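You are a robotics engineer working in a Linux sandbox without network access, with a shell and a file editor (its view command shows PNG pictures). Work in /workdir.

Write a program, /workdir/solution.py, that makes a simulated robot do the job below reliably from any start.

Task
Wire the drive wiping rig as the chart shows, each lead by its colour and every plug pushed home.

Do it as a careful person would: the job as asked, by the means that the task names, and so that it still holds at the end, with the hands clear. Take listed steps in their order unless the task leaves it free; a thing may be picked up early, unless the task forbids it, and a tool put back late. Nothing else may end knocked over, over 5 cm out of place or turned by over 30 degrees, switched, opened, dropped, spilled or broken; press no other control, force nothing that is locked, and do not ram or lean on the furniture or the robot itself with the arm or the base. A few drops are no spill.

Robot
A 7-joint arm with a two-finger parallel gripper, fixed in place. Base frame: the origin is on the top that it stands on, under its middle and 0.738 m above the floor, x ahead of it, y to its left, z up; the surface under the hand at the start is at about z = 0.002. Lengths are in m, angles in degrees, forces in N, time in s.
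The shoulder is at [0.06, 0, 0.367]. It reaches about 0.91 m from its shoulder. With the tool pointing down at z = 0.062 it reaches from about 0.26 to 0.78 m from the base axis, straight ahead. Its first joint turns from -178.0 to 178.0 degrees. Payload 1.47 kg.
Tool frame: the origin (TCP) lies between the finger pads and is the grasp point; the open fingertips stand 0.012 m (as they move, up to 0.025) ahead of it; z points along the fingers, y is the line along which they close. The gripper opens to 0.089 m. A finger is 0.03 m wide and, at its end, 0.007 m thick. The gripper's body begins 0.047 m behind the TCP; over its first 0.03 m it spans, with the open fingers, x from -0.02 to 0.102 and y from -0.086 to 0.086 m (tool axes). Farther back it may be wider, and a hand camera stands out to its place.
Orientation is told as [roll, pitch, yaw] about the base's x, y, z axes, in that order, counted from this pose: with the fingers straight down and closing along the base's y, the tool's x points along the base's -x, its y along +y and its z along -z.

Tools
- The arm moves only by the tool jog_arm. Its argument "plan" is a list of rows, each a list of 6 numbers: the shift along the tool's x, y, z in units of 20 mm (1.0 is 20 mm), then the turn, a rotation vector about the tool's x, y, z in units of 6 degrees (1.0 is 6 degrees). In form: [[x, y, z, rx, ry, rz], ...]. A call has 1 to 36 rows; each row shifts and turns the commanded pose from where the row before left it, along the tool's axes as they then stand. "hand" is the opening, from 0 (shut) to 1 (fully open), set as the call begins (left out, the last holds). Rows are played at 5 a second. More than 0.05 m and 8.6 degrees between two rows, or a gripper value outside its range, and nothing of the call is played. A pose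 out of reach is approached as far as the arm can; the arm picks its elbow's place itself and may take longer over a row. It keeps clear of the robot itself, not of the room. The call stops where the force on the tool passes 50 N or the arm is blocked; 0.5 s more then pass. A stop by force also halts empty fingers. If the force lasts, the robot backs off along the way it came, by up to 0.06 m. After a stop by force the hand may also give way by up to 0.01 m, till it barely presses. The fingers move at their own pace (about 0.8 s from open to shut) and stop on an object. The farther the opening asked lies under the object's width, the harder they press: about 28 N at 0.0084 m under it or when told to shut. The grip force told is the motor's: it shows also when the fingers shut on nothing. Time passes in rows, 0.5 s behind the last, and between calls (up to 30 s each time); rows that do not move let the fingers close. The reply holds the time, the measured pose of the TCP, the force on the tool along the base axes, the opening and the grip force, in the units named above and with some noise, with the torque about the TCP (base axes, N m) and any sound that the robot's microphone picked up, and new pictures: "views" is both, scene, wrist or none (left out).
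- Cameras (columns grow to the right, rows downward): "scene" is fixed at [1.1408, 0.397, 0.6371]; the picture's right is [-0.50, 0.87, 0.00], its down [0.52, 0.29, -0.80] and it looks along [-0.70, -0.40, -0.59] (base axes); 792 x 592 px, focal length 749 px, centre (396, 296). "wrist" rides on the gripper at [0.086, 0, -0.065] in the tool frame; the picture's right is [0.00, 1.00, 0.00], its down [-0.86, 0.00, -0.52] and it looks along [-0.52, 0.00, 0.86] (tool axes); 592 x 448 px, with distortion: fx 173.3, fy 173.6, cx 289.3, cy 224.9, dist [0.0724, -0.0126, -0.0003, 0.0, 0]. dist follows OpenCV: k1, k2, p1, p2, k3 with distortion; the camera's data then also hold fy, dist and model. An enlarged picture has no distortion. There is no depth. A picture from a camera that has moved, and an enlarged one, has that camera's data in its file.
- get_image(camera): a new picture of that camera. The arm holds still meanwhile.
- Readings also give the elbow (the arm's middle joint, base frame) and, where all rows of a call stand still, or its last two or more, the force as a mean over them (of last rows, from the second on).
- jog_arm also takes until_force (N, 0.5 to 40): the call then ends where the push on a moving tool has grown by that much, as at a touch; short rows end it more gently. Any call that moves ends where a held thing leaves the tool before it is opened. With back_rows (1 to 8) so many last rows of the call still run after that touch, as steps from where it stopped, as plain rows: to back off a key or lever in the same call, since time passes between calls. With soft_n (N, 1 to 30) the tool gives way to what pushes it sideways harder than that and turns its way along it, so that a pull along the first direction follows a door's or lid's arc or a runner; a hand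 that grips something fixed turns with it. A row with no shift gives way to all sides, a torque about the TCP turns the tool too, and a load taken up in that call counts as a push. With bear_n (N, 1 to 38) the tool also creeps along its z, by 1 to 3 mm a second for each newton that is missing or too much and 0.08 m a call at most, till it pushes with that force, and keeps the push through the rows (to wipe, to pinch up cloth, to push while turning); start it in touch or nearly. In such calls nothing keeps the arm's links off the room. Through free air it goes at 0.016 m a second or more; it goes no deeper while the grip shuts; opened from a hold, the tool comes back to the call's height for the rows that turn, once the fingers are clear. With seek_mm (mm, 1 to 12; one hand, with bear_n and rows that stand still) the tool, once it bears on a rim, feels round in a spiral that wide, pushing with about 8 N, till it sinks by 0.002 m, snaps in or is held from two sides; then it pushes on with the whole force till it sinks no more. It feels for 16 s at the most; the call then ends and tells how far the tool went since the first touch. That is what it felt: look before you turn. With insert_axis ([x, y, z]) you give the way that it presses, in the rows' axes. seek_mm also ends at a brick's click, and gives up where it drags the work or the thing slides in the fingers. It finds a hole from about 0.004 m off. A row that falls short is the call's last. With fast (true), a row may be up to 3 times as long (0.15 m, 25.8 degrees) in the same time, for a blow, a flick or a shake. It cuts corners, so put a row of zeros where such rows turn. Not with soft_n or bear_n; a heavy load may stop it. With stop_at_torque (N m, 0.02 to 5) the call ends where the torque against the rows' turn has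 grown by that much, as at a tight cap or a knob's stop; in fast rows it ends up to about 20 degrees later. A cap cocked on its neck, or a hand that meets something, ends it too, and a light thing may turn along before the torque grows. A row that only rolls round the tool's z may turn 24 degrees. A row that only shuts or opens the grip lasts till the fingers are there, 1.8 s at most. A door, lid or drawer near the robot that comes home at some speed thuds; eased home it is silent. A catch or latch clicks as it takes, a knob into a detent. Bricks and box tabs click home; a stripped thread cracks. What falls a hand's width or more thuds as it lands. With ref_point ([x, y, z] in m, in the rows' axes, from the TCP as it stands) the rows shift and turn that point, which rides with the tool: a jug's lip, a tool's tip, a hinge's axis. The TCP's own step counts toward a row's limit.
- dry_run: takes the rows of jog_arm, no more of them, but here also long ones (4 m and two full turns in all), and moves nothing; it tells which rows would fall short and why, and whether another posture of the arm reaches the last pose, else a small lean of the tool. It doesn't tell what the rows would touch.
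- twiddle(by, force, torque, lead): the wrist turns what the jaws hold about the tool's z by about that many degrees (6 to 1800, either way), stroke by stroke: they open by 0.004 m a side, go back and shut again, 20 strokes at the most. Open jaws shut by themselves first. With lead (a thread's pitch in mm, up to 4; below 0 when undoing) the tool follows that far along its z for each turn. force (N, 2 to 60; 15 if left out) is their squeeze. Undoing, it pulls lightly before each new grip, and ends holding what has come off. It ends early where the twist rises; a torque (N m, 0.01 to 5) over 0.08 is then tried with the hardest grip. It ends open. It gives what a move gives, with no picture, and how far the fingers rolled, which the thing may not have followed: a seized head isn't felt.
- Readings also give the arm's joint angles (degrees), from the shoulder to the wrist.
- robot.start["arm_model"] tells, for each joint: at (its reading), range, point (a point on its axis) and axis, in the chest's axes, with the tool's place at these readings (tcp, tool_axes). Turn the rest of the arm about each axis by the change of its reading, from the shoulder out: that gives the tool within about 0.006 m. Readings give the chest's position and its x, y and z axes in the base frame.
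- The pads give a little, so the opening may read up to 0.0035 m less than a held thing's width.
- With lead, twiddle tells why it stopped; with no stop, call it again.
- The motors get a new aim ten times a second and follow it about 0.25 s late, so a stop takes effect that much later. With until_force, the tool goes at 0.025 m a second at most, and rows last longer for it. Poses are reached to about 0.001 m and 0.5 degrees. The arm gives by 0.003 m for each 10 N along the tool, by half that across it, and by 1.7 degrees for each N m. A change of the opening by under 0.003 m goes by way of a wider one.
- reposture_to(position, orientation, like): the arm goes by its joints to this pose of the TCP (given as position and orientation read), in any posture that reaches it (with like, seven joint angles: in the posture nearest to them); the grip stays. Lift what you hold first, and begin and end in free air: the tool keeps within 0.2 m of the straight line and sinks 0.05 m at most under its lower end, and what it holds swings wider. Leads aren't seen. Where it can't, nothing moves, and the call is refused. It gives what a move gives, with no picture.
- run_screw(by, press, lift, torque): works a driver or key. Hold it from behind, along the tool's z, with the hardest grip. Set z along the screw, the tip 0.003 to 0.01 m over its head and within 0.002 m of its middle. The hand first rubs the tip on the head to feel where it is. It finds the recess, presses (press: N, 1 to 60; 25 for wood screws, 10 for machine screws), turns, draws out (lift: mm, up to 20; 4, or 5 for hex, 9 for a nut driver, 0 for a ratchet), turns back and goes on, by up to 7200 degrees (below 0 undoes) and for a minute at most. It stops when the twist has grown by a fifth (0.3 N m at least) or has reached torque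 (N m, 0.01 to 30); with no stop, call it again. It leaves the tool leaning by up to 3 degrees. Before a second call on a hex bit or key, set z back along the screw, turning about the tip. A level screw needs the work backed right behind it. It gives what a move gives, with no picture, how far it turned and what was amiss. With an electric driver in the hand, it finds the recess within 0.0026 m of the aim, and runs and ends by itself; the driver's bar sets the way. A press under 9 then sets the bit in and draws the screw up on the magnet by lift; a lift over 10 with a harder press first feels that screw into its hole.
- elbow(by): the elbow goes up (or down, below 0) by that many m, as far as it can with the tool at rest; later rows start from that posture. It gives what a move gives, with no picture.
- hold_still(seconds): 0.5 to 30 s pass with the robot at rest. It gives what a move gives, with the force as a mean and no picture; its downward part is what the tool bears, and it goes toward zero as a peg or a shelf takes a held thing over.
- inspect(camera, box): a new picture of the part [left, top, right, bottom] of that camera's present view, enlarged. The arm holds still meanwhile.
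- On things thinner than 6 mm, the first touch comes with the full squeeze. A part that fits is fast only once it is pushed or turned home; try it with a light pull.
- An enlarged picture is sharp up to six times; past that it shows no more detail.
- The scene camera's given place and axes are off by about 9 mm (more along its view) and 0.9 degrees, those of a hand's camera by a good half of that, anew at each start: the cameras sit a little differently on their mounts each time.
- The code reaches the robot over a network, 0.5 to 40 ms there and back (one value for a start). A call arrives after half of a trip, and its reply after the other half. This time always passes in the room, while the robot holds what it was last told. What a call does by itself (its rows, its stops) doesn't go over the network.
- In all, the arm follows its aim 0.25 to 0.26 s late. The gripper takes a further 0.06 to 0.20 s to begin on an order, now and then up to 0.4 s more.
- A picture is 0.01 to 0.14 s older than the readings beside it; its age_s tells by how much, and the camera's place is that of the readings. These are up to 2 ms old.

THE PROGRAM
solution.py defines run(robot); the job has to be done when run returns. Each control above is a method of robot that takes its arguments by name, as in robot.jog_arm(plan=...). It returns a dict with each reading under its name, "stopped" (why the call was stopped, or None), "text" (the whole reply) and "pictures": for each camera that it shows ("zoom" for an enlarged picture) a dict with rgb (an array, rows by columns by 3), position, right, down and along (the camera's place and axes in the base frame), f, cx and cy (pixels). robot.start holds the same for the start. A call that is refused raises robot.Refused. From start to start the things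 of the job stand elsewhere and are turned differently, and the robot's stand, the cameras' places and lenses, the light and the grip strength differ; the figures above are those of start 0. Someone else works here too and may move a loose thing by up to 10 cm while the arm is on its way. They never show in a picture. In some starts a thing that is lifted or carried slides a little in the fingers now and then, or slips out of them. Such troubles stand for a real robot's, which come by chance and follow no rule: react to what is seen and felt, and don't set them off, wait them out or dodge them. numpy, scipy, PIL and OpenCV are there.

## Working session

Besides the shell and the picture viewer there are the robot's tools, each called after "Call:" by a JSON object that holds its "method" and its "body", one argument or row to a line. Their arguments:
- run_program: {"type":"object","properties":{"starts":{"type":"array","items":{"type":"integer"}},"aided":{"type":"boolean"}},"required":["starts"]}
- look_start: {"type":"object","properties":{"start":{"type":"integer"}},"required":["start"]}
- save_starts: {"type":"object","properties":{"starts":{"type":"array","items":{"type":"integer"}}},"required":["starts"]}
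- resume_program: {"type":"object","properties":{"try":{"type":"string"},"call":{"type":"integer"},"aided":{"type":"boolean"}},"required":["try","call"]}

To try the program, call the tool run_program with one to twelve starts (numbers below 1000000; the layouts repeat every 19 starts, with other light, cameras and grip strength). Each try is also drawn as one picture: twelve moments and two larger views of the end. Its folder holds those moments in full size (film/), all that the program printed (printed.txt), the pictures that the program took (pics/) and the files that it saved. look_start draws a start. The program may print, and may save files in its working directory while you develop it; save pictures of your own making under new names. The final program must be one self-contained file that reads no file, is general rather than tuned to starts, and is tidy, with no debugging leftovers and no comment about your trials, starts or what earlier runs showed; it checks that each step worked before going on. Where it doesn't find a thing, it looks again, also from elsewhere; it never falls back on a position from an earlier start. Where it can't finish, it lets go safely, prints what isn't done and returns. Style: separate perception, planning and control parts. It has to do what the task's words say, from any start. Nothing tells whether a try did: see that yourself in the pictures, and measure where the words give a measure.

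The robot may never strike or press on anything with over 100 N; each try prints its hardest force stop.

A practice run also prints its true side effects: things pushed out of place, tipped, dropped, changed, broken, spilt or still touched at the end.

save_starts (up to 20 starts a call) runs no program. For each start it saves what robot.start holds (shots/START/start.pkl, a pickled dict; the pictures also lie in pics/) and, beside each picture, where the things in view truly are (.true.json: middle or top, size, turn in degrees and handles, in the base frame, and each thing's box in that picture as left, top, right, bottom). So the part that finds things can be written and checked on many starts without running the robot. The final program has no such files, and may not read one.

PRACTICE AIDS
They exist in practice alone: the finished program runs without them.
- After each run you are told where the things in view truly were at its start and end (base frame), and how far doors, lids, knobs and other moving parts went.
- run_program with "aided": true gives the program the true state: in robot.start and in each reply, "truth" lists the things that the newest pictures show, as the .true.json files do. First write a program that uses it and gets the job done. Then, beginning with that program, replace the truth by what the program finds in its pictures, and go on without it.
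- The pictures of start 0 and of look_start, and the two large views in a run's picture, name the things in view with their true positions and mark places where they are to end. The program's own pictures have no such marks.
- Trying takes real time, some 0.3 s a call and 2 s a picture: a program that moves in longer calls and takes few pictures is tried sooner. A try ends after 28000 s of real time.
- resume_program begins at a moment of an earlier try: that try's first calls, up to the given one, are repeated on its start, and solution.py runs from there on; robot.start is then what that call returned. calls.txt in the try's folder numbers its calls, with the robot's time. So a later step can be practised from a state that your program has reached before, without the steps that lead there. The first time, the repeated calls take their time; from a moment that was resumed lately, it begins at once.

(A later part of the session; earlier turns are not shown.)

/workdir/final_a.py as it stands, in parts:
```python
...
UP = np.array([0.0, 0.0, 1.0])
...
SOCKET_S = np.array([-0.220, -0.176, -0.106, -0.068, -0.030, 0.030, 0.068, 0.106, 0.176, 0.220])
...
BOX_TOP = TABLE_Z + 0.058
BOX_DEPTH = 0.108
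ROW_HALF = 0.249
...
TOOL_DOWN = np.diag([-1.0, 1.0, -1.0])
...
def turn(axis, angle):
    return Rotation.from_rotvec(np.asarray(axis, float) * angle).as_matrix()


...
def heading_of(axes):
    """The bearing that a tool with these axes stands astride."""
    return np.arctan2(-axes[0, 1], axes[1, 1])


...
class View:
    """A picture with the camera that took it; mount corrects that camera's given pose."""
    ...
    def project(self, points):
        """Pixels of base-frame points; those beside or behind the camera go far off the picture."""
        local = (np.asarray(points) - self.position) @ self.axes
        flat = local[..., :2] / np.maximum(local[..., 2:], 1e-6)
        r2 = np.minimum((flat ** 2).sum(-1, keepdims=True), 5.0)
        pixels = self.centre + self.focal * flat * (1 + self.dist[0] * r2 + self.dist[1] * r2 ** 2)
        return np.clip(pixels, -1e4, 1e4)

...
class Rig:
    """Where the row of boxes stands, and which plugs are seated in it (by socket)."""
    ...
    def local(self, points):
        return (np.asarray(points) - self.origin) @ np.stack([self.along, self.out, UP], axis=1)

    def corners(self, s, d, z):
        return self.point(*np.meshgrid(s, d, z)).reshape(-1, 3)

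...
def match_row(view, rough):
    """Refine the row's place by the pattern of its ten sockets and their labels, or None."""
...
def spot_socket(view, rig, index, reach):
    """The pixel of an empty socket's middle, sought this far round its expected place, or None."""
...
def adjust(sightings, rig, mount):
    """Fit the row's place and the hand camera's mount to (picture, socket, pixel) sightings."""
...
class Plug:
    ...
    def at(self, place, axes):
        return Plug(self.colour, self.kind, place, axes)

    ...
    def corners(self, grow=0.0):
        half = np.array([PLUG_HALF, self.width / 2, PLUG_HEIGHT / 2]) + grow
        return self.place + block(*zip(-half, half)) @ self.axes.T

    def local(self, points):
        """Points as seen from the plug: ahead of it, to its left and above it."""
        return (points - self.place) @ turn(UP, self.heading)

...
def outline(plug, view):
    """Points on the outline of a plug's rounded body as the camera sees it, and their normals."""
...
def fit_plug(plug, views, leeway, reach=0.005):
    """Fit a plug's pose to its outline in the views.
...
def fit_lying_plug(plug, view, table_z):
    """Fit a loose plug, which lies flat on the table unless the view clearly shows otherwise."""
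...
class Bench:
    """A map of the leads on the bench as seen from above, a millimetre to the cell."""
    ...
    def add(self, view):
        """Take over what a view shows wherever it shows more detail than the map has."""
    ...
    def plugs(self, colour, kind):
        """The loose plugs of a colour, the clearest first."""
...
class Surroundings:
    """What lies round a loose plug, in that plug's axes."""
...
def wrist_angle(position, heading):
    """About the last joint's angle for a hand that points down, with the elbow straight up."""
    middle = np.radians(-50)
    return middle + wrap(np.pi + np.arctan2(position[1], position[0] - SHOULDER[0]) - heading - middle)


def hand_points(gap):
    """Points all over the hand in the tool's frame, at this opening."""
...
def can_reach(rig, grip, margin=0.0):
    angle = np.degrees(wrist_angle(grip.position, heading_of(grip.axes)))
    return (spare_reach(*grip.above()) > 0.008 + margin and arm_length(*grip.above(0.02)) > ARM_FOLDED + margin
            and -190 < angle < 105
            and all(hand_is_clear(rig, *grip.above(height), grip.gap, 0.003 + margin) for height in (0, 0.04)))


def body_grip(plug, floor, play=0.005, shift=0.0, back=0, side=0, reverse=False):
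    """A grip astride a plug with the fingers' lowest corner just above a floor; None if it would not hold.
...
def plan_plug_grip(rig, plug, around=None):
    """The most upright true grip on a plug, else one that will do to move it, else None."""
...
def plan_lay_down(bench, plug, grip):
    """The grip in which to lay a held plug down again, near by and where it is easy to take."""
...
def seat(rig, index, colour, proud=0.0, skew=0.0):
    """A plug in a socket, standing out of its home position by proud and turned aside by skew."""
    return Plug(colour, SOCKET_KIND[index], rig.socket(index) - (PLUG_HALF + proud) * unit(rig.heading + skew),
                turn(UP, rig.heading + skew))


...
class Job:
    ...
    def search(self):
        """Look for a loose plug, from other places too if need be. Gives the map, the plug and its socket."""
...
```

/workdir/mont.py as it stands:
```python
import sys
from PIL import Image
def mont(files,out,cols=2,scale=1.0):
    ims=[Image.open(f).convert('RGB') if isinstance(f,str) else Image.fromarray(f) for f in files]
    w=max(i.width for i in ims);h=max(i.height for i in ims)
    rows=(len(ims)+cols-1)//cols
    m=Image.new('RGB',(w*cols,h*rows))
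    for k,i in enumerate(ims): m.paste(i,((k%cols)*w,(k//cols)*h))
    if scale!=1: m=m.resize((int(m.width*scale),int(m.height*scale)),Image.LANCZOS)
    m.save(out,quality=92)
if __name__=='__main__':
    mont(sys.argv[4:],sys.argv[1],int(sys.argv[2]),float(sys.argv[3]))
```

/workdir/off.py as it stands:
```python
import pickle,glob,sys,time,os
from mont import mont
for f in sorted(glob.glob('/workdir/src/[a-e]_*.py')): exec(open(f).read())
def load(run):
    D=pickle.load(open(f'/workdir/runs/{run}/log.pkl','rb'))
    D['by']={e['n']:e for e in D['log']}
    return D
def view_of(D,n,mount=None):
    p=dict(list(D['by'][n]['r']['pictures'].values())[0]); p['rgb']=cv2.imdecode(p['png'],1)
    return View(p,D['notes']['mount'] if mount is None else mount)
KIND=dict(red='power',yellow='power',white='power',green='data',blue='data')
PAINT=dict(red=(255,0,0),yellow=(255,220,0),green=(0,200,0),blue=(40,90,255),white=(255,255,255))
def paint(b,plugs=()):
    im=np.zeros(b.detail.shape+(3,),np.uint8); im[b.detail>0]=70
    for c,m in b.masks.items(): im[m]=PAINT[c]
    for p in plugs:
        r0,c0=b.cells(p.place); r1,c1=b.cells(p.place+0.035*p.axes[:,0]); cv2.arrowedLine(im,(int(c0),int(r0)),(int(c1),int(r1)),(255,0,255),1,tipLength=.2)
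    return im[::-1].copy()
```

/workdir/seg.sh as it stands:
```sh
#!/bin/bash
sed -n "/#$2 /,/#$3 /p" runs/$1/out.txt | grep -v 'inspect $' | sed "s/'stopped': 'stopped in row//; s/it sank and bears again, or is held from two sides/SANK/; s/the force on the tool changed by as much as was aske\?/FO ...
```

View /workdir/v/m.jpg

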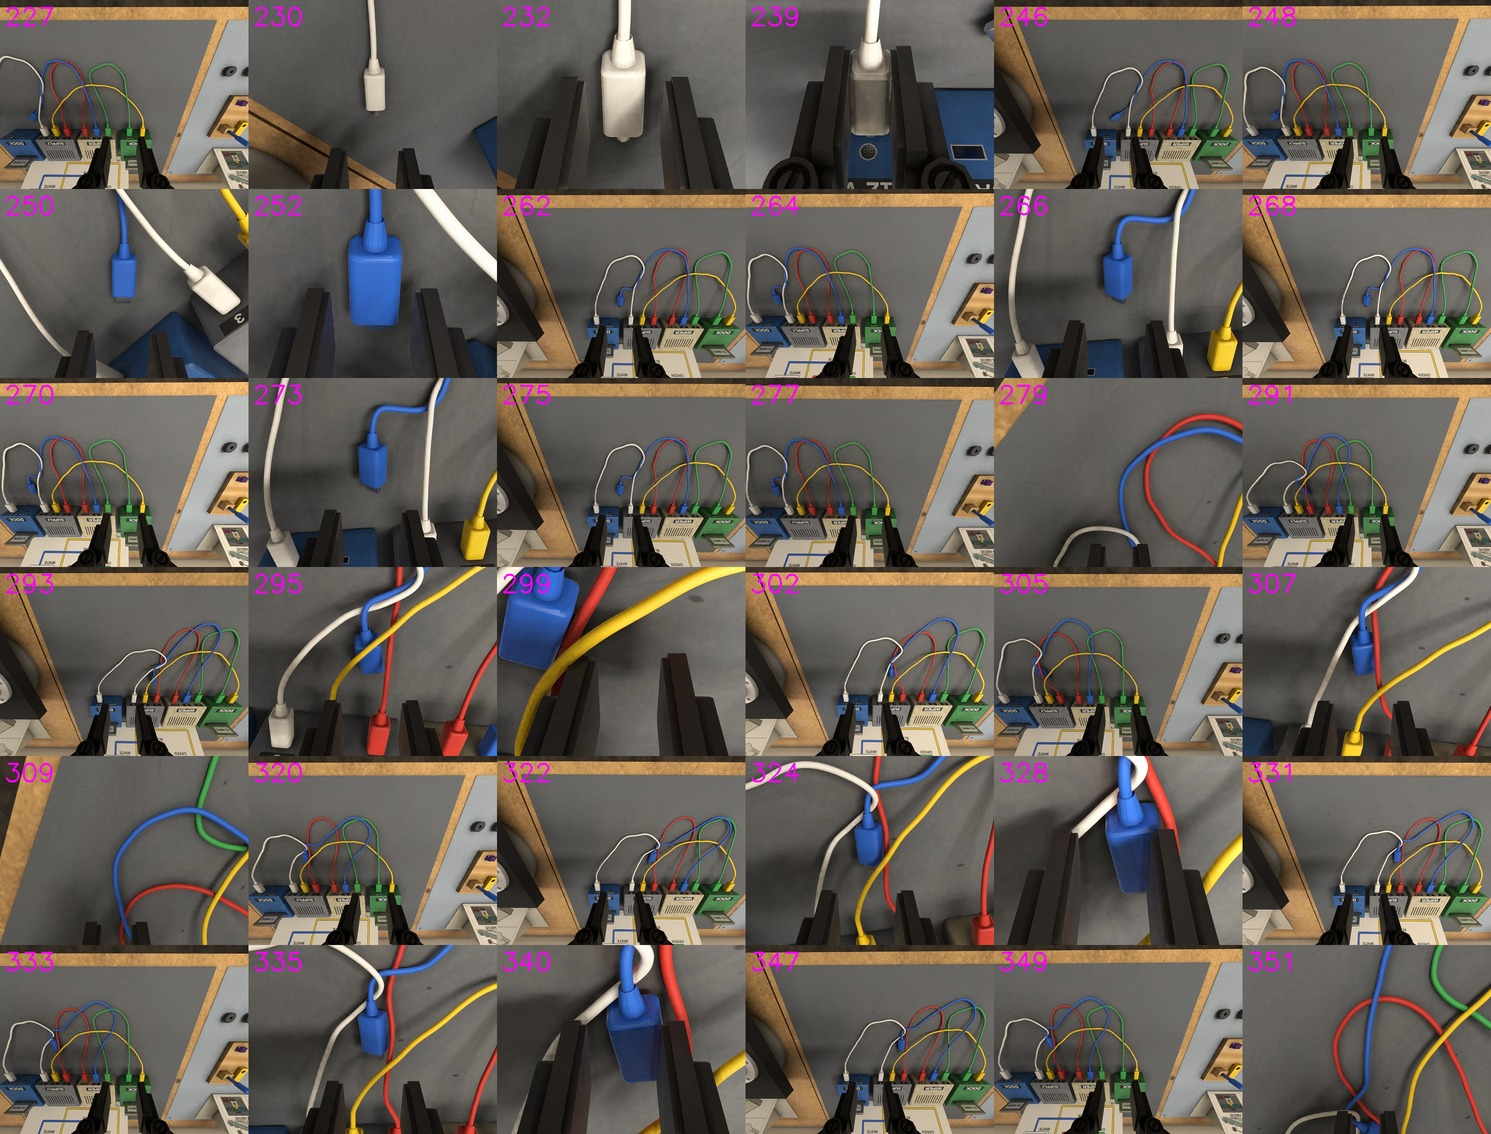

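```bash
cd /workdir && python3 - <<'EOF'
import glob,cv2
from mont import mont
ims=[]
for n in (113,159,180,204,208,225,246,250,262,266,273,307):
    im=cv2.imread(f'/workdir/runs/016_start190320/pics/{n:03d}_zoom.png')[:,:,::-1].copy(); cv2.putText(im,str(n),(10,40),0,1.2,(255,0,255),3); ims.append(im)
mont(ims,'v/m.jpg',4,0.62)
EOF
cat runs/016_start190320/pics/266_zoom.json | tr -d ' \n' | cut -c1-600; echo; sed -n 222,248p runs/016_start190320/calls.txt | tr '\n' ';'
```

```text
{"position":[0.3929,0.0509,0.1677],"right":[0.9944,-0.106,-0.0002],"down":[-0.0907,-0.8512,0.517],"along":[-0.055,-0.514,-0.856],"f":542.0,"cx":290.8,"cy":212.7,"age_s":0.041}

222 375.3 s jog_arm;223 376.4 s jog_arm;224 377.6 s jog_arm;225 379.5 s jog_arm;226 379.5 s inspect;227 382.6 s jog_arm;228 382.6 s inspect;229 385.9 s jog_arm;230 385.9 s inspect;231 388.0 s jog_arm;232 388.0 s inspect;233 391.2 s jog_arm;234 391.2 s inspect;235 394.5 s jog_arm;236 394.5 s inspect;237 396.7 s jog_arm;238 396.7 s inspect;239 399.8 s jog_arm;240 399.8 s inspect;241 403.1 s jog_arm;242 403.1 s inspect;243 404.7 s jog_arm;244 406.4 s jog_arm;245 408.4 s jog_arm;246 409.9 s jog_arm;247 410.6 s jog_arm;248 418.4 s jog_arm;
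```

View /workdir/v/m.jpg

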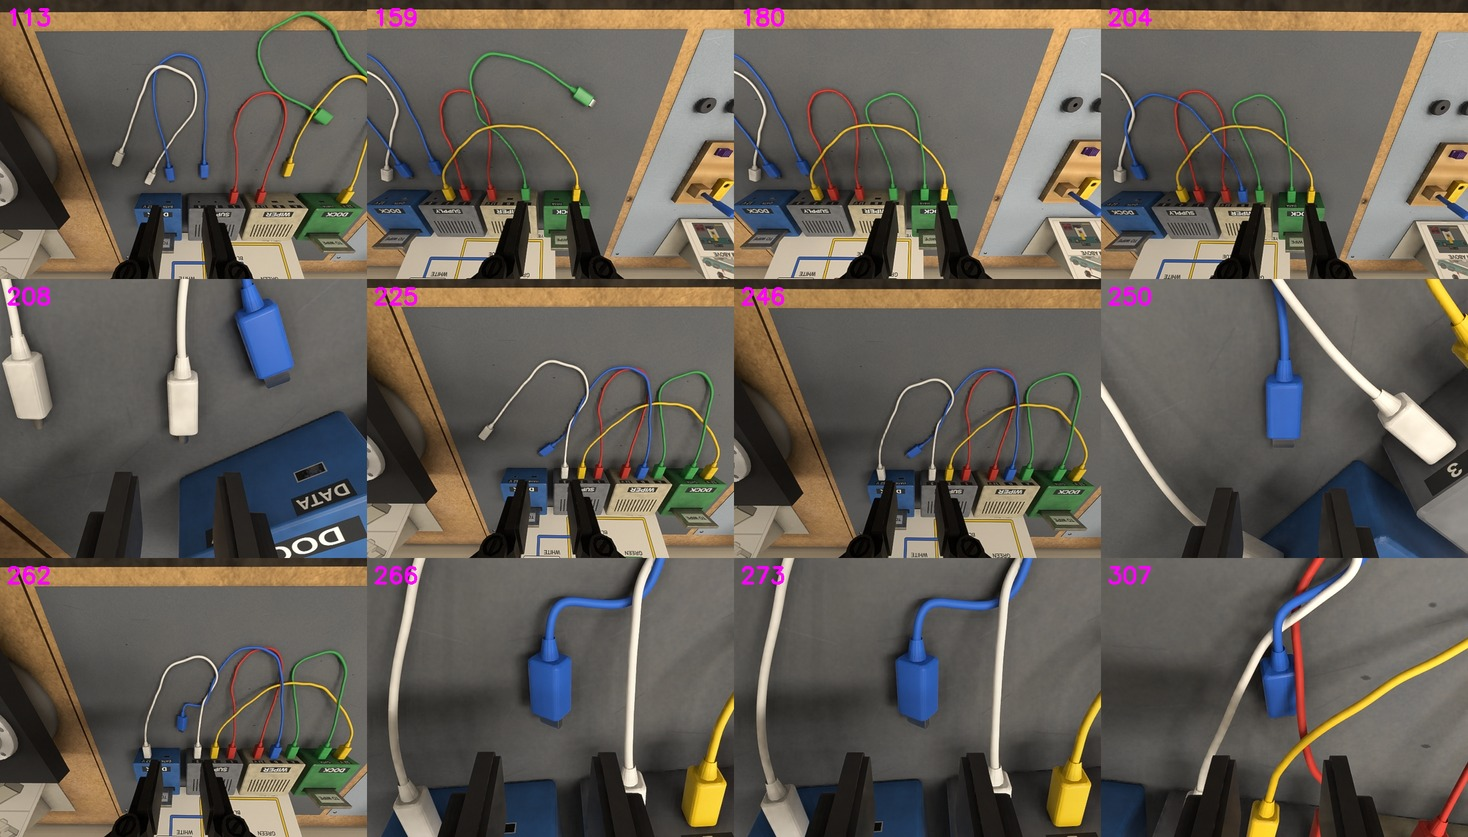

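```bash
cd /workdir && cat > t12.py <<'EOF'
from off import *
import json
d='/workdir/runs/016_start190320/pics/'
def pic(n):
    p=json.load(open(f'{d}{n:03d}_zoom.json')); p['rgb']=cv2.imread(f'{d}{n:03d}_zoom.png')[:,:,::-1].copy(); return p
if not os.path.exists('cal190320.pkl'):
    rig=match_row(View(pic(7)),Rig(0.527,-0.112,0)); mount=np.zeros(7); S=[]
    for n,reach in ((7,.005),(10,.008),(12,.008),(14,.008),(17,.008),(19,.008),(21,.004)):
        v=View(pic(n),mount); P=[(i,spot_socket(v,rig,i,reach)) for i in range(10)]
        S+=[(v.picture,i,p) for i,p in P if p is not None]; rig,mount,miss=adjust(S,rig,mount); print(n,len(S),miss)
    pickle.dump((rig.params,mount),open('cal190320.pkl','wb'))
rp,mount=pickle.load(open('cal190320.pkl','rb')); rig=Rig(*rp)
def fit3(plug,view):
    out=[]
    for roll in (0,30,60,90,-60,-30):
        for pitch in (0,15):
            axes=turn(UP,plug.heading)@turn([0,1,0],np.radians(pitch))@turn([1,0,0],np.radians(roll))
            p=plug.at(plug.place,axes); lift=rig.table_z+0.0025-p.corners(-0.0025)[:,2].min()
            sight=view.position-p.place
            p=p.at(p.place+sight/sight[2]*lift,axes)
            q,a=fit_plug(p,[view],(0.01,0.01,0.002,0.2,0.12,0.3)); out.append((a,roll,pitch,q))
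    return out
if __name__=='__main__':
  ims=[]
  for n in (250,266,273,295,307,324,335):
    v=View(pic(n),mount); b=Bench(rig); b.add(v)
    for p in b.plugs('blue','data'):
        q,a=fit_lying_plug(p,v,rig.table_z); o=sorted(fit3(p,v),key=lambda x:-x[0])
        print(n,round(p.score,2),'old',round(a,2),[(round(a,2),r,pi,(rig.local(q.place)*1000).round().tolist(),Rotation.from_matrix(q.axes).as_euler('xyz',degrees=True).round().tolist()) for a,r,pi,q in o[:3]])
        im=v.rgb.copy()
        for x in v.project(outline(o[0][3],v)[0]): cv2.circle(im,tuple(np.int32(x)),1,(255,0,255),-1)
        c=np.int32(v.project(p.place)); ims.append(im[max(c[1]-100,0):c[1]+100,c[0]-80:c[0]+80])
  mont(ims,'v/m.jpg',7,1.3)
EOF
python3 t12.py | sed 's/np.float64//g'
```

```text
row score 0.5016455
7 6 0.02899854096987186
10 11 0.030688174209601016
12 15 0.1381609151466705
14 19 0.14341723454620592
17 23 0.18487408835362373
19 25 0.22039800728886408
21 25 0.22039803135760394
250 1.27 old 1.0 [((1.0), 0, 0, [-146.0, 58.0, 9.0], [0.0, -1.0, -140.0]), ((1.0), 0, 15, [-145.0, 58.0, 10.0], [0.0, 6.0, -140.0]), ((1.0), 30, 0, [-145.0, 58.0, 10.0], [4.0, 0.0, -140.0])]
266 1.16 old 0.45 [((0.96), 60, 0, [-141.0, 75.0, 11.0], [37.0, -3.0, -94.0]), ((0.96), 60, 15, [-141.0, 76.0, 11.0], [37.0, -3.0, -95.0]), ((0.92), 30, 0, [-141.0, 75.0, 11.0], [35.0, -3.0, -94.0])]
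273 1.17 old 0.45 [((0.96), 60, 15, [-141.0, 76.0, 11.0], [38.0, -3.0, -95.0]), ((0.94), 60, 0, [-141.0, 76.0, 11.0], [37.0, -3.0, -94.0]), ((0.92), 30, 0, [-141.0, 76.0, 11.0], [35.0, -3.0, -94.0])]
295 0.99 old 0.94 [((0.94), 0, 0, [-43.0, 73.0, 8.0], [2.0, 13.0, -74.0]), ((0.94), 30, 15, [-43.0, 76.0, 13.0], [0.0, 19.0, -76.0]), ((0.94), -30, 15, [-43.0, 76.0, 13.0], [-1.0, 19.0, -76.0])]
307 1.07 old 0.66 [((0.88), 60, 0, [-73.0, 94.0, 8.0], [80.0, 11.0, -76.0]), ((0.87), -60, 15, [-72.0, 96.0, 13.0], [-90.0, 22.0, -76.0]), ((0.87), 90, 0, [-72.0, 95.0, 12.0], [86.0, 23.0, -76.0])]
324 1.0 old 0.58 [((0.93), 60, 0, [-45.0, 107.0, 7.0], [29.0, -4.0, -99.0]), ((0.89), 30, 0, [-44.0, 108.0, 9.0], [21.0, -0.0, -99.0]), ((0.88), 30, 15, [-44.0, 109.0, 12.0], [18.0, 6.0, -100.0])]
335 1.07 old 0.45 [((0.95), 60, 0, [-48.0, 116.0, 10.0], [30.0, -1.0, -87.0]), ((0.94), 60, 15, [-48.0, 116.0, 10.0], [33.0, -2.0, -87.0]), ((0.89), 0, 15, [-47.0, 117.0, 12.0], [21.0, 3.0, -87.0])]
```

View /workdir/v/m.jpg

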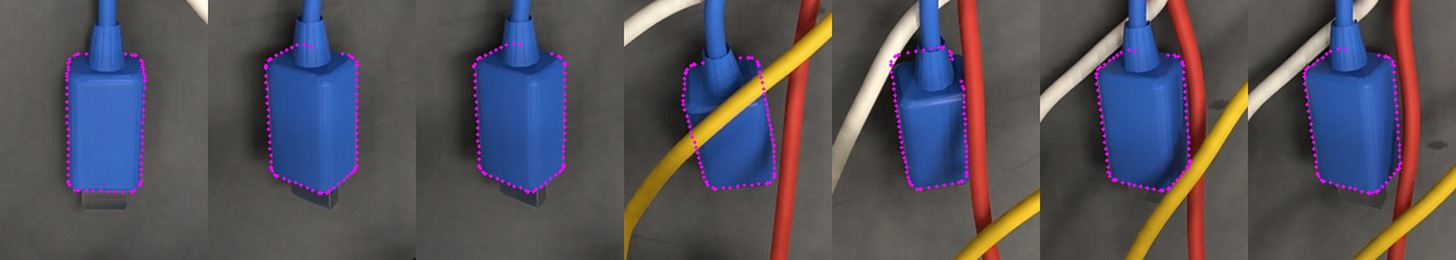

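```bash
cd /workdir && cat > t13.py <<'EOF'
from t12 import *
chart=['white','blue','white','yellow','red','red','blue','green','green','yellow']
for i in range(10):
    if i!=1: rig.seated[i]=seat(rig,i,chart[i])
b=Bench(rig)
for n in (246,248,250): b.add(View(pic(n),mount))
p,a=fit_lying_plug(b.plugs('blue','data')[0],View(pic(250),mount),rig.table_z)
ar=Surroundings(b,p)
def desc(g):
    e=Rotation.from_matrix(turn(UP,-p.heading)@g.axes@TOOL_DOWN).as_euler('xyz',degrees=True)
    return e.round(),(p.local(g.fingertips)*1000).round(1),round(g.gap*1000),g.true
print(desc(plan_plug_grip(rig,p)),desc(plan_plug_grip(rig,p,ar)))
g=plan_plug_grip(rig,p,ar); r=plan_lay_down(b,p,g); print(rig.local(p.place),rig.local(r.fingertips))
g=body_grip(p,rig.table_z)
for h in (0,0.04):
    pts=hand_points(g.gap); L=rig.local(g.position+h*UP+pts@g.axes.T); s=SOCKET_S[2]
    m=np.all((L>np.array([s-0.009,0,0])-0.003)&(L<np.array([s+0.009,0.05,rig.socket_z+0.0075])+0.003),axis=1); print(h,'plug',(pts[m]*1000).round()[:3],(L[m]*1000).round()[:3])
    m=np.all((L>np.array([-ROW_HALF,-BOX_DEPTH,0])-0.003)&(L<np.array([ROW_HALF,0,BOX_TOP])+0.003),axis=1); print(h,'box',(pts[m]*1000).round()[:3])
print(can_reach(rig,g), np.degrees(wrist_angle(g.position,heading_of(g.axes))))
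EOF
python3 t13.py; for r in 010 011 012 015; do python3 - $r <<'EOF'
import sys,glob,re
for d in sorted(glob.glob(f'/workdir/runs/{sys.argv[1]}_*')):
    prev=''
    for l in open(d+'/out.txt'):
        if l.startswith('STEP'): step=l.strip()
        if l.startswith('sight'): h=re.search(r' h(\S+)',l).group(1)
        if l.startswith('grip False'): print(d[14:],re.sub(' +',' ',step),'h',h,re.search(r'o\[.*?\]',prev).group(0),l.split()[2])
        prev=l
EOF
done
```

```text
(array([0., 0., 0.]), array([ 8., -0., -6.]), 28, False) (array([0., 0., 0.]), array([ 8., -0., -6.]), 28, False)
[-0.14617917  0.05751171  0.00769923] [-0.14        0.082       0.00169911]
0 plug [[ 15.  29. -16.]
 [ 15.  29.  -2.]
 [ 15.  29.  12.]] [[-113.   47.   43.]
 [-113.   47.   29.]
 [-113.   47.   15.]]
0 box []
0.04 plug [] []
0.04 box []
False -48.892650631171826
010_start2 STEP green 8 [292. 86. 9.] phi 18.0 h -74 o[13.9, 0.0, -74.5] 19.6
010_start3 STEP green 8 [353. 51. 9.] phi 38.0 h -55 o[4.3, -19.9, -56.6] 18.5
010_start6 STEP blue 1 [-207. 58. 9.] phi -54.0 h -145 o[-0.2, 0.2, -144.7] 17.6
011_start27 STEP green 8 [379. 7. 10.] phi 42.0 h -48 o[-4.7, 29.9, 129.8] 18.0
011_start28 STEP white 0 [-338. 78. 10.] phi -34.0 h -120 o[-14.3, -13.7, -116.1] 16.0
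011_start30 STEP green 8 [189. 163. 9.] phi 66.0 h -70 o[0.0, -0.1, -69.5] 18.0
011_start30 STEP green 7 [182. 132. 9.] phi 42.0 h -91 o[0.4, -0.1, -90.9] 18.1
011_start31 STEP green 8 [320. 108. 10.] phi 30.0 h -60 o[-8.9, 29.6, 115.2] 18.3
011_start33 STEP green 8 [220. 78. 9.] phi 62.0 h -23 o[0.0, -0.2, -22.7] 18.1
011_start35 STEP white 2 [-219. 45. 9.] phi -30.0 h -121 o[0.0, 0.1, -121.3] 15.3
011_start36 STEP green 8 [290. 134. 10.] phi 26.0 h -64 o[-8.1, 10.0, 114.0] 18.5
012_start10010 STEP white 2 [-218. 44. 10.] phi -30.0 h -122 o[-0.3, -0.1, -122.4] 15.0
012_start5005 STEP green 8 [380. 6. 10.] phi 42.0 h -48 o[-4.7, 30.0, 129.8] 18.1
012_start6006 STEP green 8 [292. 86. 9.] phi 18.0 h -75 o[14.0, 0.0, -75.0] 18.9
012_start9009 STEP green 8 [352. 51. 9.] phi 34.0 h -56 o[4.3, -19.9, -57.3] 18.6
015_start57 STEP green 7 [169. 62. 10.] phi -10.0 h -98 o[0.2, -0.1, -98.1] 18.1
015_start59 STEP green 8 [292. 87. 9.] phi 18.0 h -74 o[14.2, -0.1, -74.2] 19.6
015_start59 STEP white 2 [-313. 73. 9.] phi 2.0 h -84 o[-7.9, 9.7, -85.2] 15.9
015_start60 STEP green 8 [353. 51. 10.] phi 34.0 h -57 o[8.4, -13.7, -59.3] 18.6
015_start61 STEP green 8 [290. 155. 8.] phi 6.0 h -89 o[13.9, -0.1, -88.8] 20.1
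015_start61 STEP green 7 [130. 141. 8.] phi -38.0 h -128 o[0.1, 0.2, -128.0] 17.8
015_start62 STEP white 0 [-309. 85. 10.] phi 6.0 h -76 o[-4.1, 10.2, -77.0] 15.4
015_start63 STEP blue 1 [-205. 62. 9.] phi -54.0 h -144 o[0.4, 0.1, -144.5] 18.2
015_start70 STEP blue 6 [-44. 50. 10.] phi 18.0 h -117 o[0.2, 0.0, -117.1] 18.1
```

```bash
cd /workdir && wc -l src/*.py && cat build.sh && cat src/a_head.py src/c_plug.py
```

```text
   78 src/a_head.py
  221 src/b_rig.py
  283 src/c_plug.py
  375 src/d_plan.py
  136 src/e_arm.py
  432 src/f_job.py
   17 src/gather.py
   18 src/r_drop.py
   13 src/r_resume.py
   57 src/z_dev.py
 1630 total
#!/bin/bash
cd /workdir
if [ "$1" = final ]; then cat src/[a-f]_*.py | grep -v '#DEV' > solution.py; else cat src/[a-f]_*.py $2 src/z_dev.py > solution.py; fi
python3 -m py_compile solution.py
"""Wire the drive wiping rig as its chart shows.

The program finds the row of boxes, calibrates the hand camera on the sockets, reads the
chart, and then takes one plug after the other to its socket and pushes it in till it snaps.
Lengths are in metres and angles in radians unless a name says otherwise.
"""
import cv2
import numpy as np
from scipy import ndimage
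from scipy.optimize import least_squares
from scipy.spatial.transform import Rotation

# ======================================================================================
# The shapes of the things and of the robot
# ======================================================================================
UP = np.array([0.0, 0.0, 1.0])
TABLE_Z = 0.002

# The rig's own axes: s runs along the row from the blue dock to the green one, d points
# out of the faces that carry the sockets.
SOCKET_S = np.array([-0.220, -0.176, -0.106, -0.068, -0.030, 0.030, 0.068, 0.106, 0.176, 0.220])
SOCKET_KIND = ("power", "data", "power", "power", "power", "power", "data", "data", "data", "power")
SOCKET_Z = TABLE_Z + 0.036
BOX_TOP = TABLE_Z + 0.058
BOX_DEPTH = 0.108
ROW_HALF = 0.249
DOCK_S = 0.198

# A plug's axes: x towards its tip, z up as it lies flat; its place is the middle of its body.
COLOURS = ("red", "yellow", "green", "blue", "white")
PLUG_WIDTH = {"power": 0.015, "data": 0.018}
PLUG_HEIGHT = 0.015
PLUG_HALF = 0.016
TIP_LENGTH = 0.010
BOOT_LENGTH = 0.010
CABLE_WIDTH = 0.004

STAND_LOW = np.array([-0.14, -0.135, 0.06])        # the plate that carries the arm
STAND_HIGH = np.array([0.145, 0.22, 0.10])
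SHOULDER = np.array([0.06, 0.0, 0.367])
ARM_FOLDED, ARM_STRETCHED = 0.137, 0.649           # from the shoulder to the wrist
FINGER_END = 0.025                                 # ahead of the TCP, at small openings
FINGER_HALF = 0.015
FINGER_THICK = 0.007
WIDE_OPEN = 0.089
TOOL_DOWN = np.diag([-1.0, 1.0, -1.0])
IN_TOOL = (np.zeros(3), np.eye(3))                 # the tool's pose in its own frame


def unit(angle):
    """The level unit vector with this bearing."""
    return np.array([np.cos(angle), np.sin(angle), 0.0])


def wrap(angle):
    return (angle + np.pi) % (2 * np.pi) - np.pi


def turn(axis, angle):
    return Rotation.from_rotvec(np.asarray(axis, float) * angle).as_matrix()


def tool_axes(heading, back=0.0, side=0.0):
    """Fingers down astride a bearing with the camera behind them; back and side lean the hand (degrees)."""
    return (turn(UP, heading) @ turn([1, 0, 0], np.radians(side)) @ turn([0, 1, 0], -np.radians(back))
            @ TOOL_DOWN)


def heading_of(axes):
    """The bearing that a tool with these axes stands astride."""
    return np.arctan2(-axes[0, 1], axes[1, 1])


def block(x, y, z):
    """All points that these values of x, y and z span."""
    return np.stack(np.meshgrid(x, y, z), axis=-1).reshape(-1, 3)


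class Plug:
    """A plug's colour, kind and pose."""

    def __init__(self, colour, kind, place, axes):
        self.colour, self.kind = colour, kind
        self.place, self.axes = np.array(place, float), axes
        self.width = PLUG_WIDTH[kind]
        self.heading = np.arctan2(axes[1, 0], axes[0, 0])

    def at(self, place, axes):
        return Plug(self.colour, self.kind, place, axes)

    def carried(self, before, after):
        """The plug as it rides with the tool from one (position, axes) pose to another."""
        change = after[1] @ before[1].T
        return self.at(after[0] + change @ (self.place - before[0]), change @ self.axes)

    def corners(self, grow=0.0):
        half = np.array([PLUG_HALF, self.width / 2, PLUG_HEIGHT / 2]) + grow
        return self.place + block(*zip(-half, half)) @ self.axes.T

    def local(self, points):
        """Points as seen from the plug: ahead of it, to its left and above it."""
        return (points - self.place) @ turn(UP, self.heading)

    def covers(self, points, grow):
        """Which points lie over or under the body and its boot."""
        local = self.local(points)
        return ((np.abs(local[..., 0] + BOOT_LENGTH / 2) < PLUG_HALF + BOOT_LENGTH / 2 + grow)
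                & (np.abs(local[..., 1]) < self.width / 2 + grow))


def colour_strength(rgb, colour):
    """High on a lead of this colour, low on the mat and on the fingers."""
    red, green, blue = np.moveaxis(np.float32(rgb), -1, 0)
    return {"red": red - np.maximum(green, blue),
            "yellow": np.minimum(red, green * 1.2) - blue,
            "green": green - np.maximum(red, blue),
            "blue": blue - np.maximum(red, green * 0.7),
            "white": np.minimum(np.minimum(red, green), blue)}[colour]


def outline(plug, view):
    """Points on the outline of a plug's rounded body as the camera sees it, and their normals."""
    radius = 0.0025
    cores = plug.corners(-radius)
    cores = cores[cv2.convexHull(np.float32(view.project(cores)), returnPoints=False)[:, 0]]
    ends = np.roll(cores, -1, axis=0)
    sides = np.cross(ends - cores, cores - view.position)
    sides *= np.sign(np.sum(sides * (cores - plug.place), axis=1, keepdims=True))
    sides /= np.linalg.norm(sides, axis=1, keepdims=True) + 1e-12
    points, normals = [], []
    for core, end, side, side_before in zip(cores, ends, sides, np.roll(sides, 1, axis=0)):
        count = max(2, int(np.linalg.norm(end - core) / 0.0016))
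        points += [core + share * (end - core) for share in np.linspace(0, 1, count)]
        normals += [side] * count
        if side @ side_before < 0.7:
            for share in (0.15, 0.3, 0.7, 0.85):
                between = share * side + (1 - share) * side_before
                points.append(core)
                normals.append(between / (np.linalg.norm(between) + 1e-12))
    points, normals = np.array(points) + radius * np.array(normals), np.array(normals)
    local = (points - plug.place) @ plug.axes
    keep = ~((local[:, 0] < -0.012) & (np.abs(local[:, 1]) < 0.0045)) & view.shows(points, 3)
    return points[keep], normals[keep]


def fit_plug(plug, views, leeway, reach=0.005):
    """Fit a plug's pose to its outline in the views.

    leeway says how far the pose may be off: three shifts and three turns in the plug's axes.
    Returns the plug and the share of its outline that is seen to lie on an edge.
    """
    leeway = np.asarray(leeway, float)
    change, fitted, agreed = np.zeros(6), plug, 0.0
    for search in (reach, reach, 0.003, 0.002, 0.0012, 0.0012):
        steps = np.arange(-search - 0.0005, search + 0.0005, 0.0001)
        rows, offsets, contrasts = [], [], []
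        for view in views:
            points, normals = outline(fitted, view)
            if len(points) < 20:
                return plug, 0.0
            profiles = colour_strength(view.sample(points[:, None] + steps[:, None] * normals[:, None]),
                                       plug.colour)
            falls = -ndimage.gaussian_filter1d(np.sqrt(np.maximum(profiles, 0) + 20), 2.5, axis=1, order=1)
            offsets.append(steps[falls.argmax(axis=1)])
            contrasts.append(falls.max(axis=1))
            rows.append(np.hstack([normals @ plug.axes, np.cross(points - fitted.place, normals) @ plug.axes]))
        rows, offsets, sharp = np.vstack(rows), np.concatenate(offsets), np.concatenate(contrasts) > 0.08
        step = np.zeros(6)
        for tolerance in (search, search / 2, search / 4, search / 4):
            weights = sharp / (1 + ((offsets - rows @ step) / tolerance) ** 2) ** 2 / 0.0005 ** 2
            step = np.linalg.solve((rows.T * weights) @ rows + np.diag(leeway ** -2),
                                   (rows.T * weights) @ offsets - change / leeway ** 2)
        change += step
        fitted = plug.at(plug.place + plug.axes @ change[:3],
                         plug.axes @ Rotation.from_rotvec(change[3:]).as_matrix())
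        on_edge = sharp & (np.abs(offsets - rows @ step) < 0.0007)
        at_ends = np.abs(rows[:, 1]) < 0.7
        agreed = (on_edge.mean() + on_edge[at_ends].sum() / max(at_ends.sum(), 1)) / 2
    return fitted, agreed


def fit_lying_plug(plug, view, table_z):
    """Fit a loose plug, which lies flat on the table unless the view clearly shows otherwise."""
    free, agreed = fit_plug(plug, [view], (0.01, 0.01, 0.004, 0.01, 0.08, 0.3))
    likely = free if agreed > 0.8 else plug
    flat = plug.at(np.r_[likely.place[:2], table_z + PLUG_HEIGHT / 2], turn(UP, likely.heading))
    if np.abs(flat.corners() - likely.corners()).max() < 0.0028:
        flat, flat_agreed = fit_plug(flat, [view], (0.01, 0.01, 1e-5, 1e-4, 1e-4, 0.3), reach=0.0035)
        if flat_agreed > agreed - 0.15:
            return flat, flat_agreed
    return free, agreed


def disc(radius):
    return cv2.getStructuringElement(cv2.MORPH_ELLIPSE, (2 * radius + 1, 2 * radius + 1))


class Bench:
    """A map of the leads on the bench as seen from above, a millimetre to the cell."""

    LOW = np.array([-0.46, -0.18])
    SIZE = (960, 620)

    def __init__(self, rig):
        self.rig = rig
        s, d = np.meshgrid(*(low + np.arange(size) / 1000 for low, size in zip(self.LOW, self.SIZE)))
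        self.points = rig.point(s, d, rig.table_z + PLUG_HEIGHT / 2)
        self.on_mat = (np.abs(s) < 0.34) & (d > 0.0) & (d < 0.28)
        self.masks = {colour: np.zeros(s.shape, bool) for colour in COLOURS}
        self.detail = np.zeros(s.shape)
        self.seen_from = np.zeros(self.points.shape)

    def cells(self, points):
        """Row and column indices of base-frame points."""
        flat = np.rint((self.rig.local(points)[..., :2] - self.LOW) * 1000).astype(int)
        flat = np.clip(flat, 0, np.array(self.SIZE) - 1)
        return flat[..., 1], flat[..., 0]

    def _open_to(self, view):
        """Cells that the view shows, and no box, seated plug, stand or gripper in front of them."""
        hidden = np.zeros(view.rgb.shape[:2], np.uint8)
        solids = [plug.corners(0.003) for plug in self.rig.seated.values()]
        solids += [self.rig.corners((-ROW_HALF - 0.003, ROW_HALF + 0.003), (-0.2, 0.003), (0, BOX_TOP + 0.002)),
                   block(*zip(STAND_LOW, STAND_HIGH)), *view.fingers]
        for solid in solids:
            cv2.fillConvexPoly(hidden, cv2.convexHull(np.int32(view.project(solid))), 1)
        pixels = np.float32(view.project(self.points))
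        hidden = cv2.remap(hidden, pixels[..., 0], pixels[..., 1], cv2.INTER_NEAREST)
        above_gripper = pixels[..., 1] < view.centre[1] + 1.1 * view.focal[1]
        return view.shows(self.points, 1) & (hidden == 0) & above_gripper

    def add(self, view):
        """Take over what a view shows wherever it shows more detail than the map has."""
        known = self._open_to(view)
        ground = known & self.on_mat if (known & self.on_mat).sum() > 500 else known
        if not ground.any():
            return
        rgb = np.float32(view.sample(self.points))
        mat = np.median(rgb[ground], axis=0) + 1
        rgb *= (mat.mean() / mat) ** 0.7
        found = hue_masks(np.minimum(rgb, 255))
        level = np.where(known, rgb.min(axis=-1), 255).astype(np.float32)
        around = cv2.morphologyEx(cv2.morphologyEx(level, cv2.MORPH_OPEN, np.ones((27, 27), np.uint8)),
                                  cv2.MORPH_CLOSE, np.ones((61, 61), np.uint8))
        pale = (level > 1.45 * np.maximum(around, 0.9 * mat.min())) & (level > 0.72 * rgb.max(axis=-1))
        detail = known * view.focal[0] / np.linalg.norm(self.points - view.position, axis=-1)
        better = detail > self.detail
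        self.detail[better] = detail[better]
        self.seen_from[better] = view.position
        for colour, mask in found.items():
            # Glare bleaches the middle of a plug's top.
            mask = mask | (pale & (cv2.morphologyEx(np.uint8(mask & known), cv2.MORPH_CLOSE, disc(6)) > 0)
                           & (colour_strength(rgb, colour) > 25))
            pale &= ~mask
            self.masks[colour][better] = mask[better]
        self.masks["white"][better] = pale[better]

    def plugs(self, colour, kind):
        """The loose plugs of a colour, the clearest first."""
        mine = np.float32(self.masks[colour])
        evidence = np.maximum(mine, np.float32(0.5) * (self.others(colour) | (self.detail == 0)))
        bulk = cv2.GaussianBlur(mine, (0, 0), 6)
        y, x = np.abs(np.mgrid[-15:16, -44:33][0]), np.mgrid[-15:16, -44:33][1]
        half = PLUG_WIDTH[kind] * 500
        parts = (((np.abs(x) <= 16) & (y <= half - 0.5), 1.0),
                 ((x < -18) & (y <= np.where(x > -26, 3, 1)), 0.3),
                 ((np.abs(x) <= 16) & (y > half + 1), -0.5),
                 ((x < -18) & (x > -30) & (y > 5) & (y < 10), -0.2),
                 ((x > 17) & (y < 10), -0.4))
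        pattern = np.float32(sum(weight * part / part.sum() for part, weight in parts))
        found = []
        while bulk.max() > 0.45 and len(found) < 12:
            row, column = np.unravel_index(bulk.argmax(), bulk.shape)
            cv2.circle(bulk, (int(column), int(row)), 14, 0, -1)
            best = (-1.0, None)
            for angle in np.radians(np.arange(0, 360, 4)):
                spin = turn(UP, angle)[:2, :2]
                warp = np.column_stack([spin, np.array([column, row]) - spin @ [56, 21]])
                patch = cv2.warpAffine(evidence, warp, (101, 43), flags=cv2.INTER_LINEAR | cv2.WARP_INVERSE_MAP)
                _, score, _, corner = cv2.minMaxLoc(cv2.matchTemplate(patch, pattern, cv2.TM_CCORR))
                if score > best[0]:
                    s, d = self.LOW + warp @ [corner[0] + 44, corner[1] + 15, 1] / 1000
                    best = (score, Plug(colour, kind, self.rig.point(s, d, self.points[0, 0, 2]),
                                        turn(UP, self.rig.params[2] + angle)))
            found.append(best)
        plugs = []
        for score, plug in sorted(found, key=lambda item: -item[0]):
            if score > 0.75 and not any(other.covers(plug.place, 0.006) for other in plugs):
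                plug.score = score #DEV
                plugs.append(plug)
        return plugs

    def others(self, colour):
        return np.any([mask for other, mask in self.masks.items() if other != colour], axis=0)

    def has(self, plug):
        """Whether the map shows a plug's own colour where that plug is."""
        return self.masks[plug.colour][plug.covers(self.points, -0.002)].mean() > 0.3

    def crosses(self, upper, lower):
        """Whether one lead lies over another, as it then cuts that one's line."""
        line = cv2.morphologyEx(np.uint8(self.masks[lower]), cv2.MORPH_OPEN, disc(1))
        pieces = np.float32(ndimage.label(line, np.ones((3, 3)))[0])
        between = cv2.dilate(pieces, disc(5)) > cv2.erode(np.where(line, pieces, np.float32(np.inf)), disc(5))
        return (between & self.masks[upper]).sum() > 5

    def clutter(self, place, radius):
        """The leads round a place: map points, lines of sight to them, colours, and which are of a plug's body."""
        row, column = self.cells(place)
        reach = round(radius * 1000)
        window = np.s_[max(row - reach, 0):row + reach, max(column - reach, 0):column + reach]
        parts = []
        for colour, mask in self.masks.items():
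            mask = cv2.morphologyEx(np.uint8(mask[window]), cv2.MORPH_OPEN, disc(1))
            bulky = cv2.morphologyEx(mask, cv2.MORPH_OPEN, disc(5))[mask > 0] > 0
            points = self.points[window][mask > 0]
            sights = self.seen_from[window][mask > 0] - points
            parts.append((points, sights / sights[:, 2:], np.full(len(points), colour), bulky))
        return [np.concatenate(part) for part in zip(*parts)]

    def cable_at(self, colour, place):
        """The middle and the bearing of the straight piece of cable nearest to a place, or None."""
        cable = self.points[self.masks[colour]]
        if not len(cable) or np.linalg.norm(cable - place, axis=1).min() > 0.015:
            return None
        place = cable[np.linalg.norm(cable - place, axis=1).argmin()]
        piece = cable[np.linalg.norm(cable - place, axis=1) < 0.016]
        if len(piece) < 40:
            return None
        spreads, ways = np.linalg.eigh(np.cov(piece[:, :2].T))
        if spreads[0] > 0.0024 ** 2 or spreads[1] < 0.007 ** 2:
            return None
        return piece.mean(axis=0), np.arctan2(ways[1, 1], ways[0, 1])

    def follow(self, colour, start):
        """Places along a lead's cable from a start on it, as (length so far, place)."""
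        seen = self.masks[colour]
        path = cv2.dilate(np.uint8(seen), disc(5))
        reached = np.zeros_like(path)
        row, column = self.cells(start)
        cv2.circle(reached, (int(column), int(row)), 6, 1, -1)
        places = []
        for step in range(1, 221):
            before, reached = reached, cv2.dilate(reached, disc(2)) & path
            if step % 5 == 0:
                front = self.points[(reached > before) & seen]
                if len(front):
                    places.append((step * 0.002, front[len(front) // 2]))
        return places

    def loose_end(self, colour, kind):
        """A guess at a hidden plug, where its cable is last seen; None if the map shows no such cable."""
        pieces, count = ndimage.label(cv2.dilate(np.uint8(self.masks[colour] & self.on_mat), disc(5)))
        if not count:
            return None
        cable = self.points[pieces == np.bincount(pieces[pieces > 0]).argmax()]
        other_end = (self.rig.anchors(colour) or [self.rig.point(0, 1, 0)])[0]
        places = self.follow(colour, cable[np.linalg.norm(cable - other_end, axis=1).argmin()])
        return Plug(colour, kind, places[-1][1], turn(UP, self.rig.heading)) if places else None
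```

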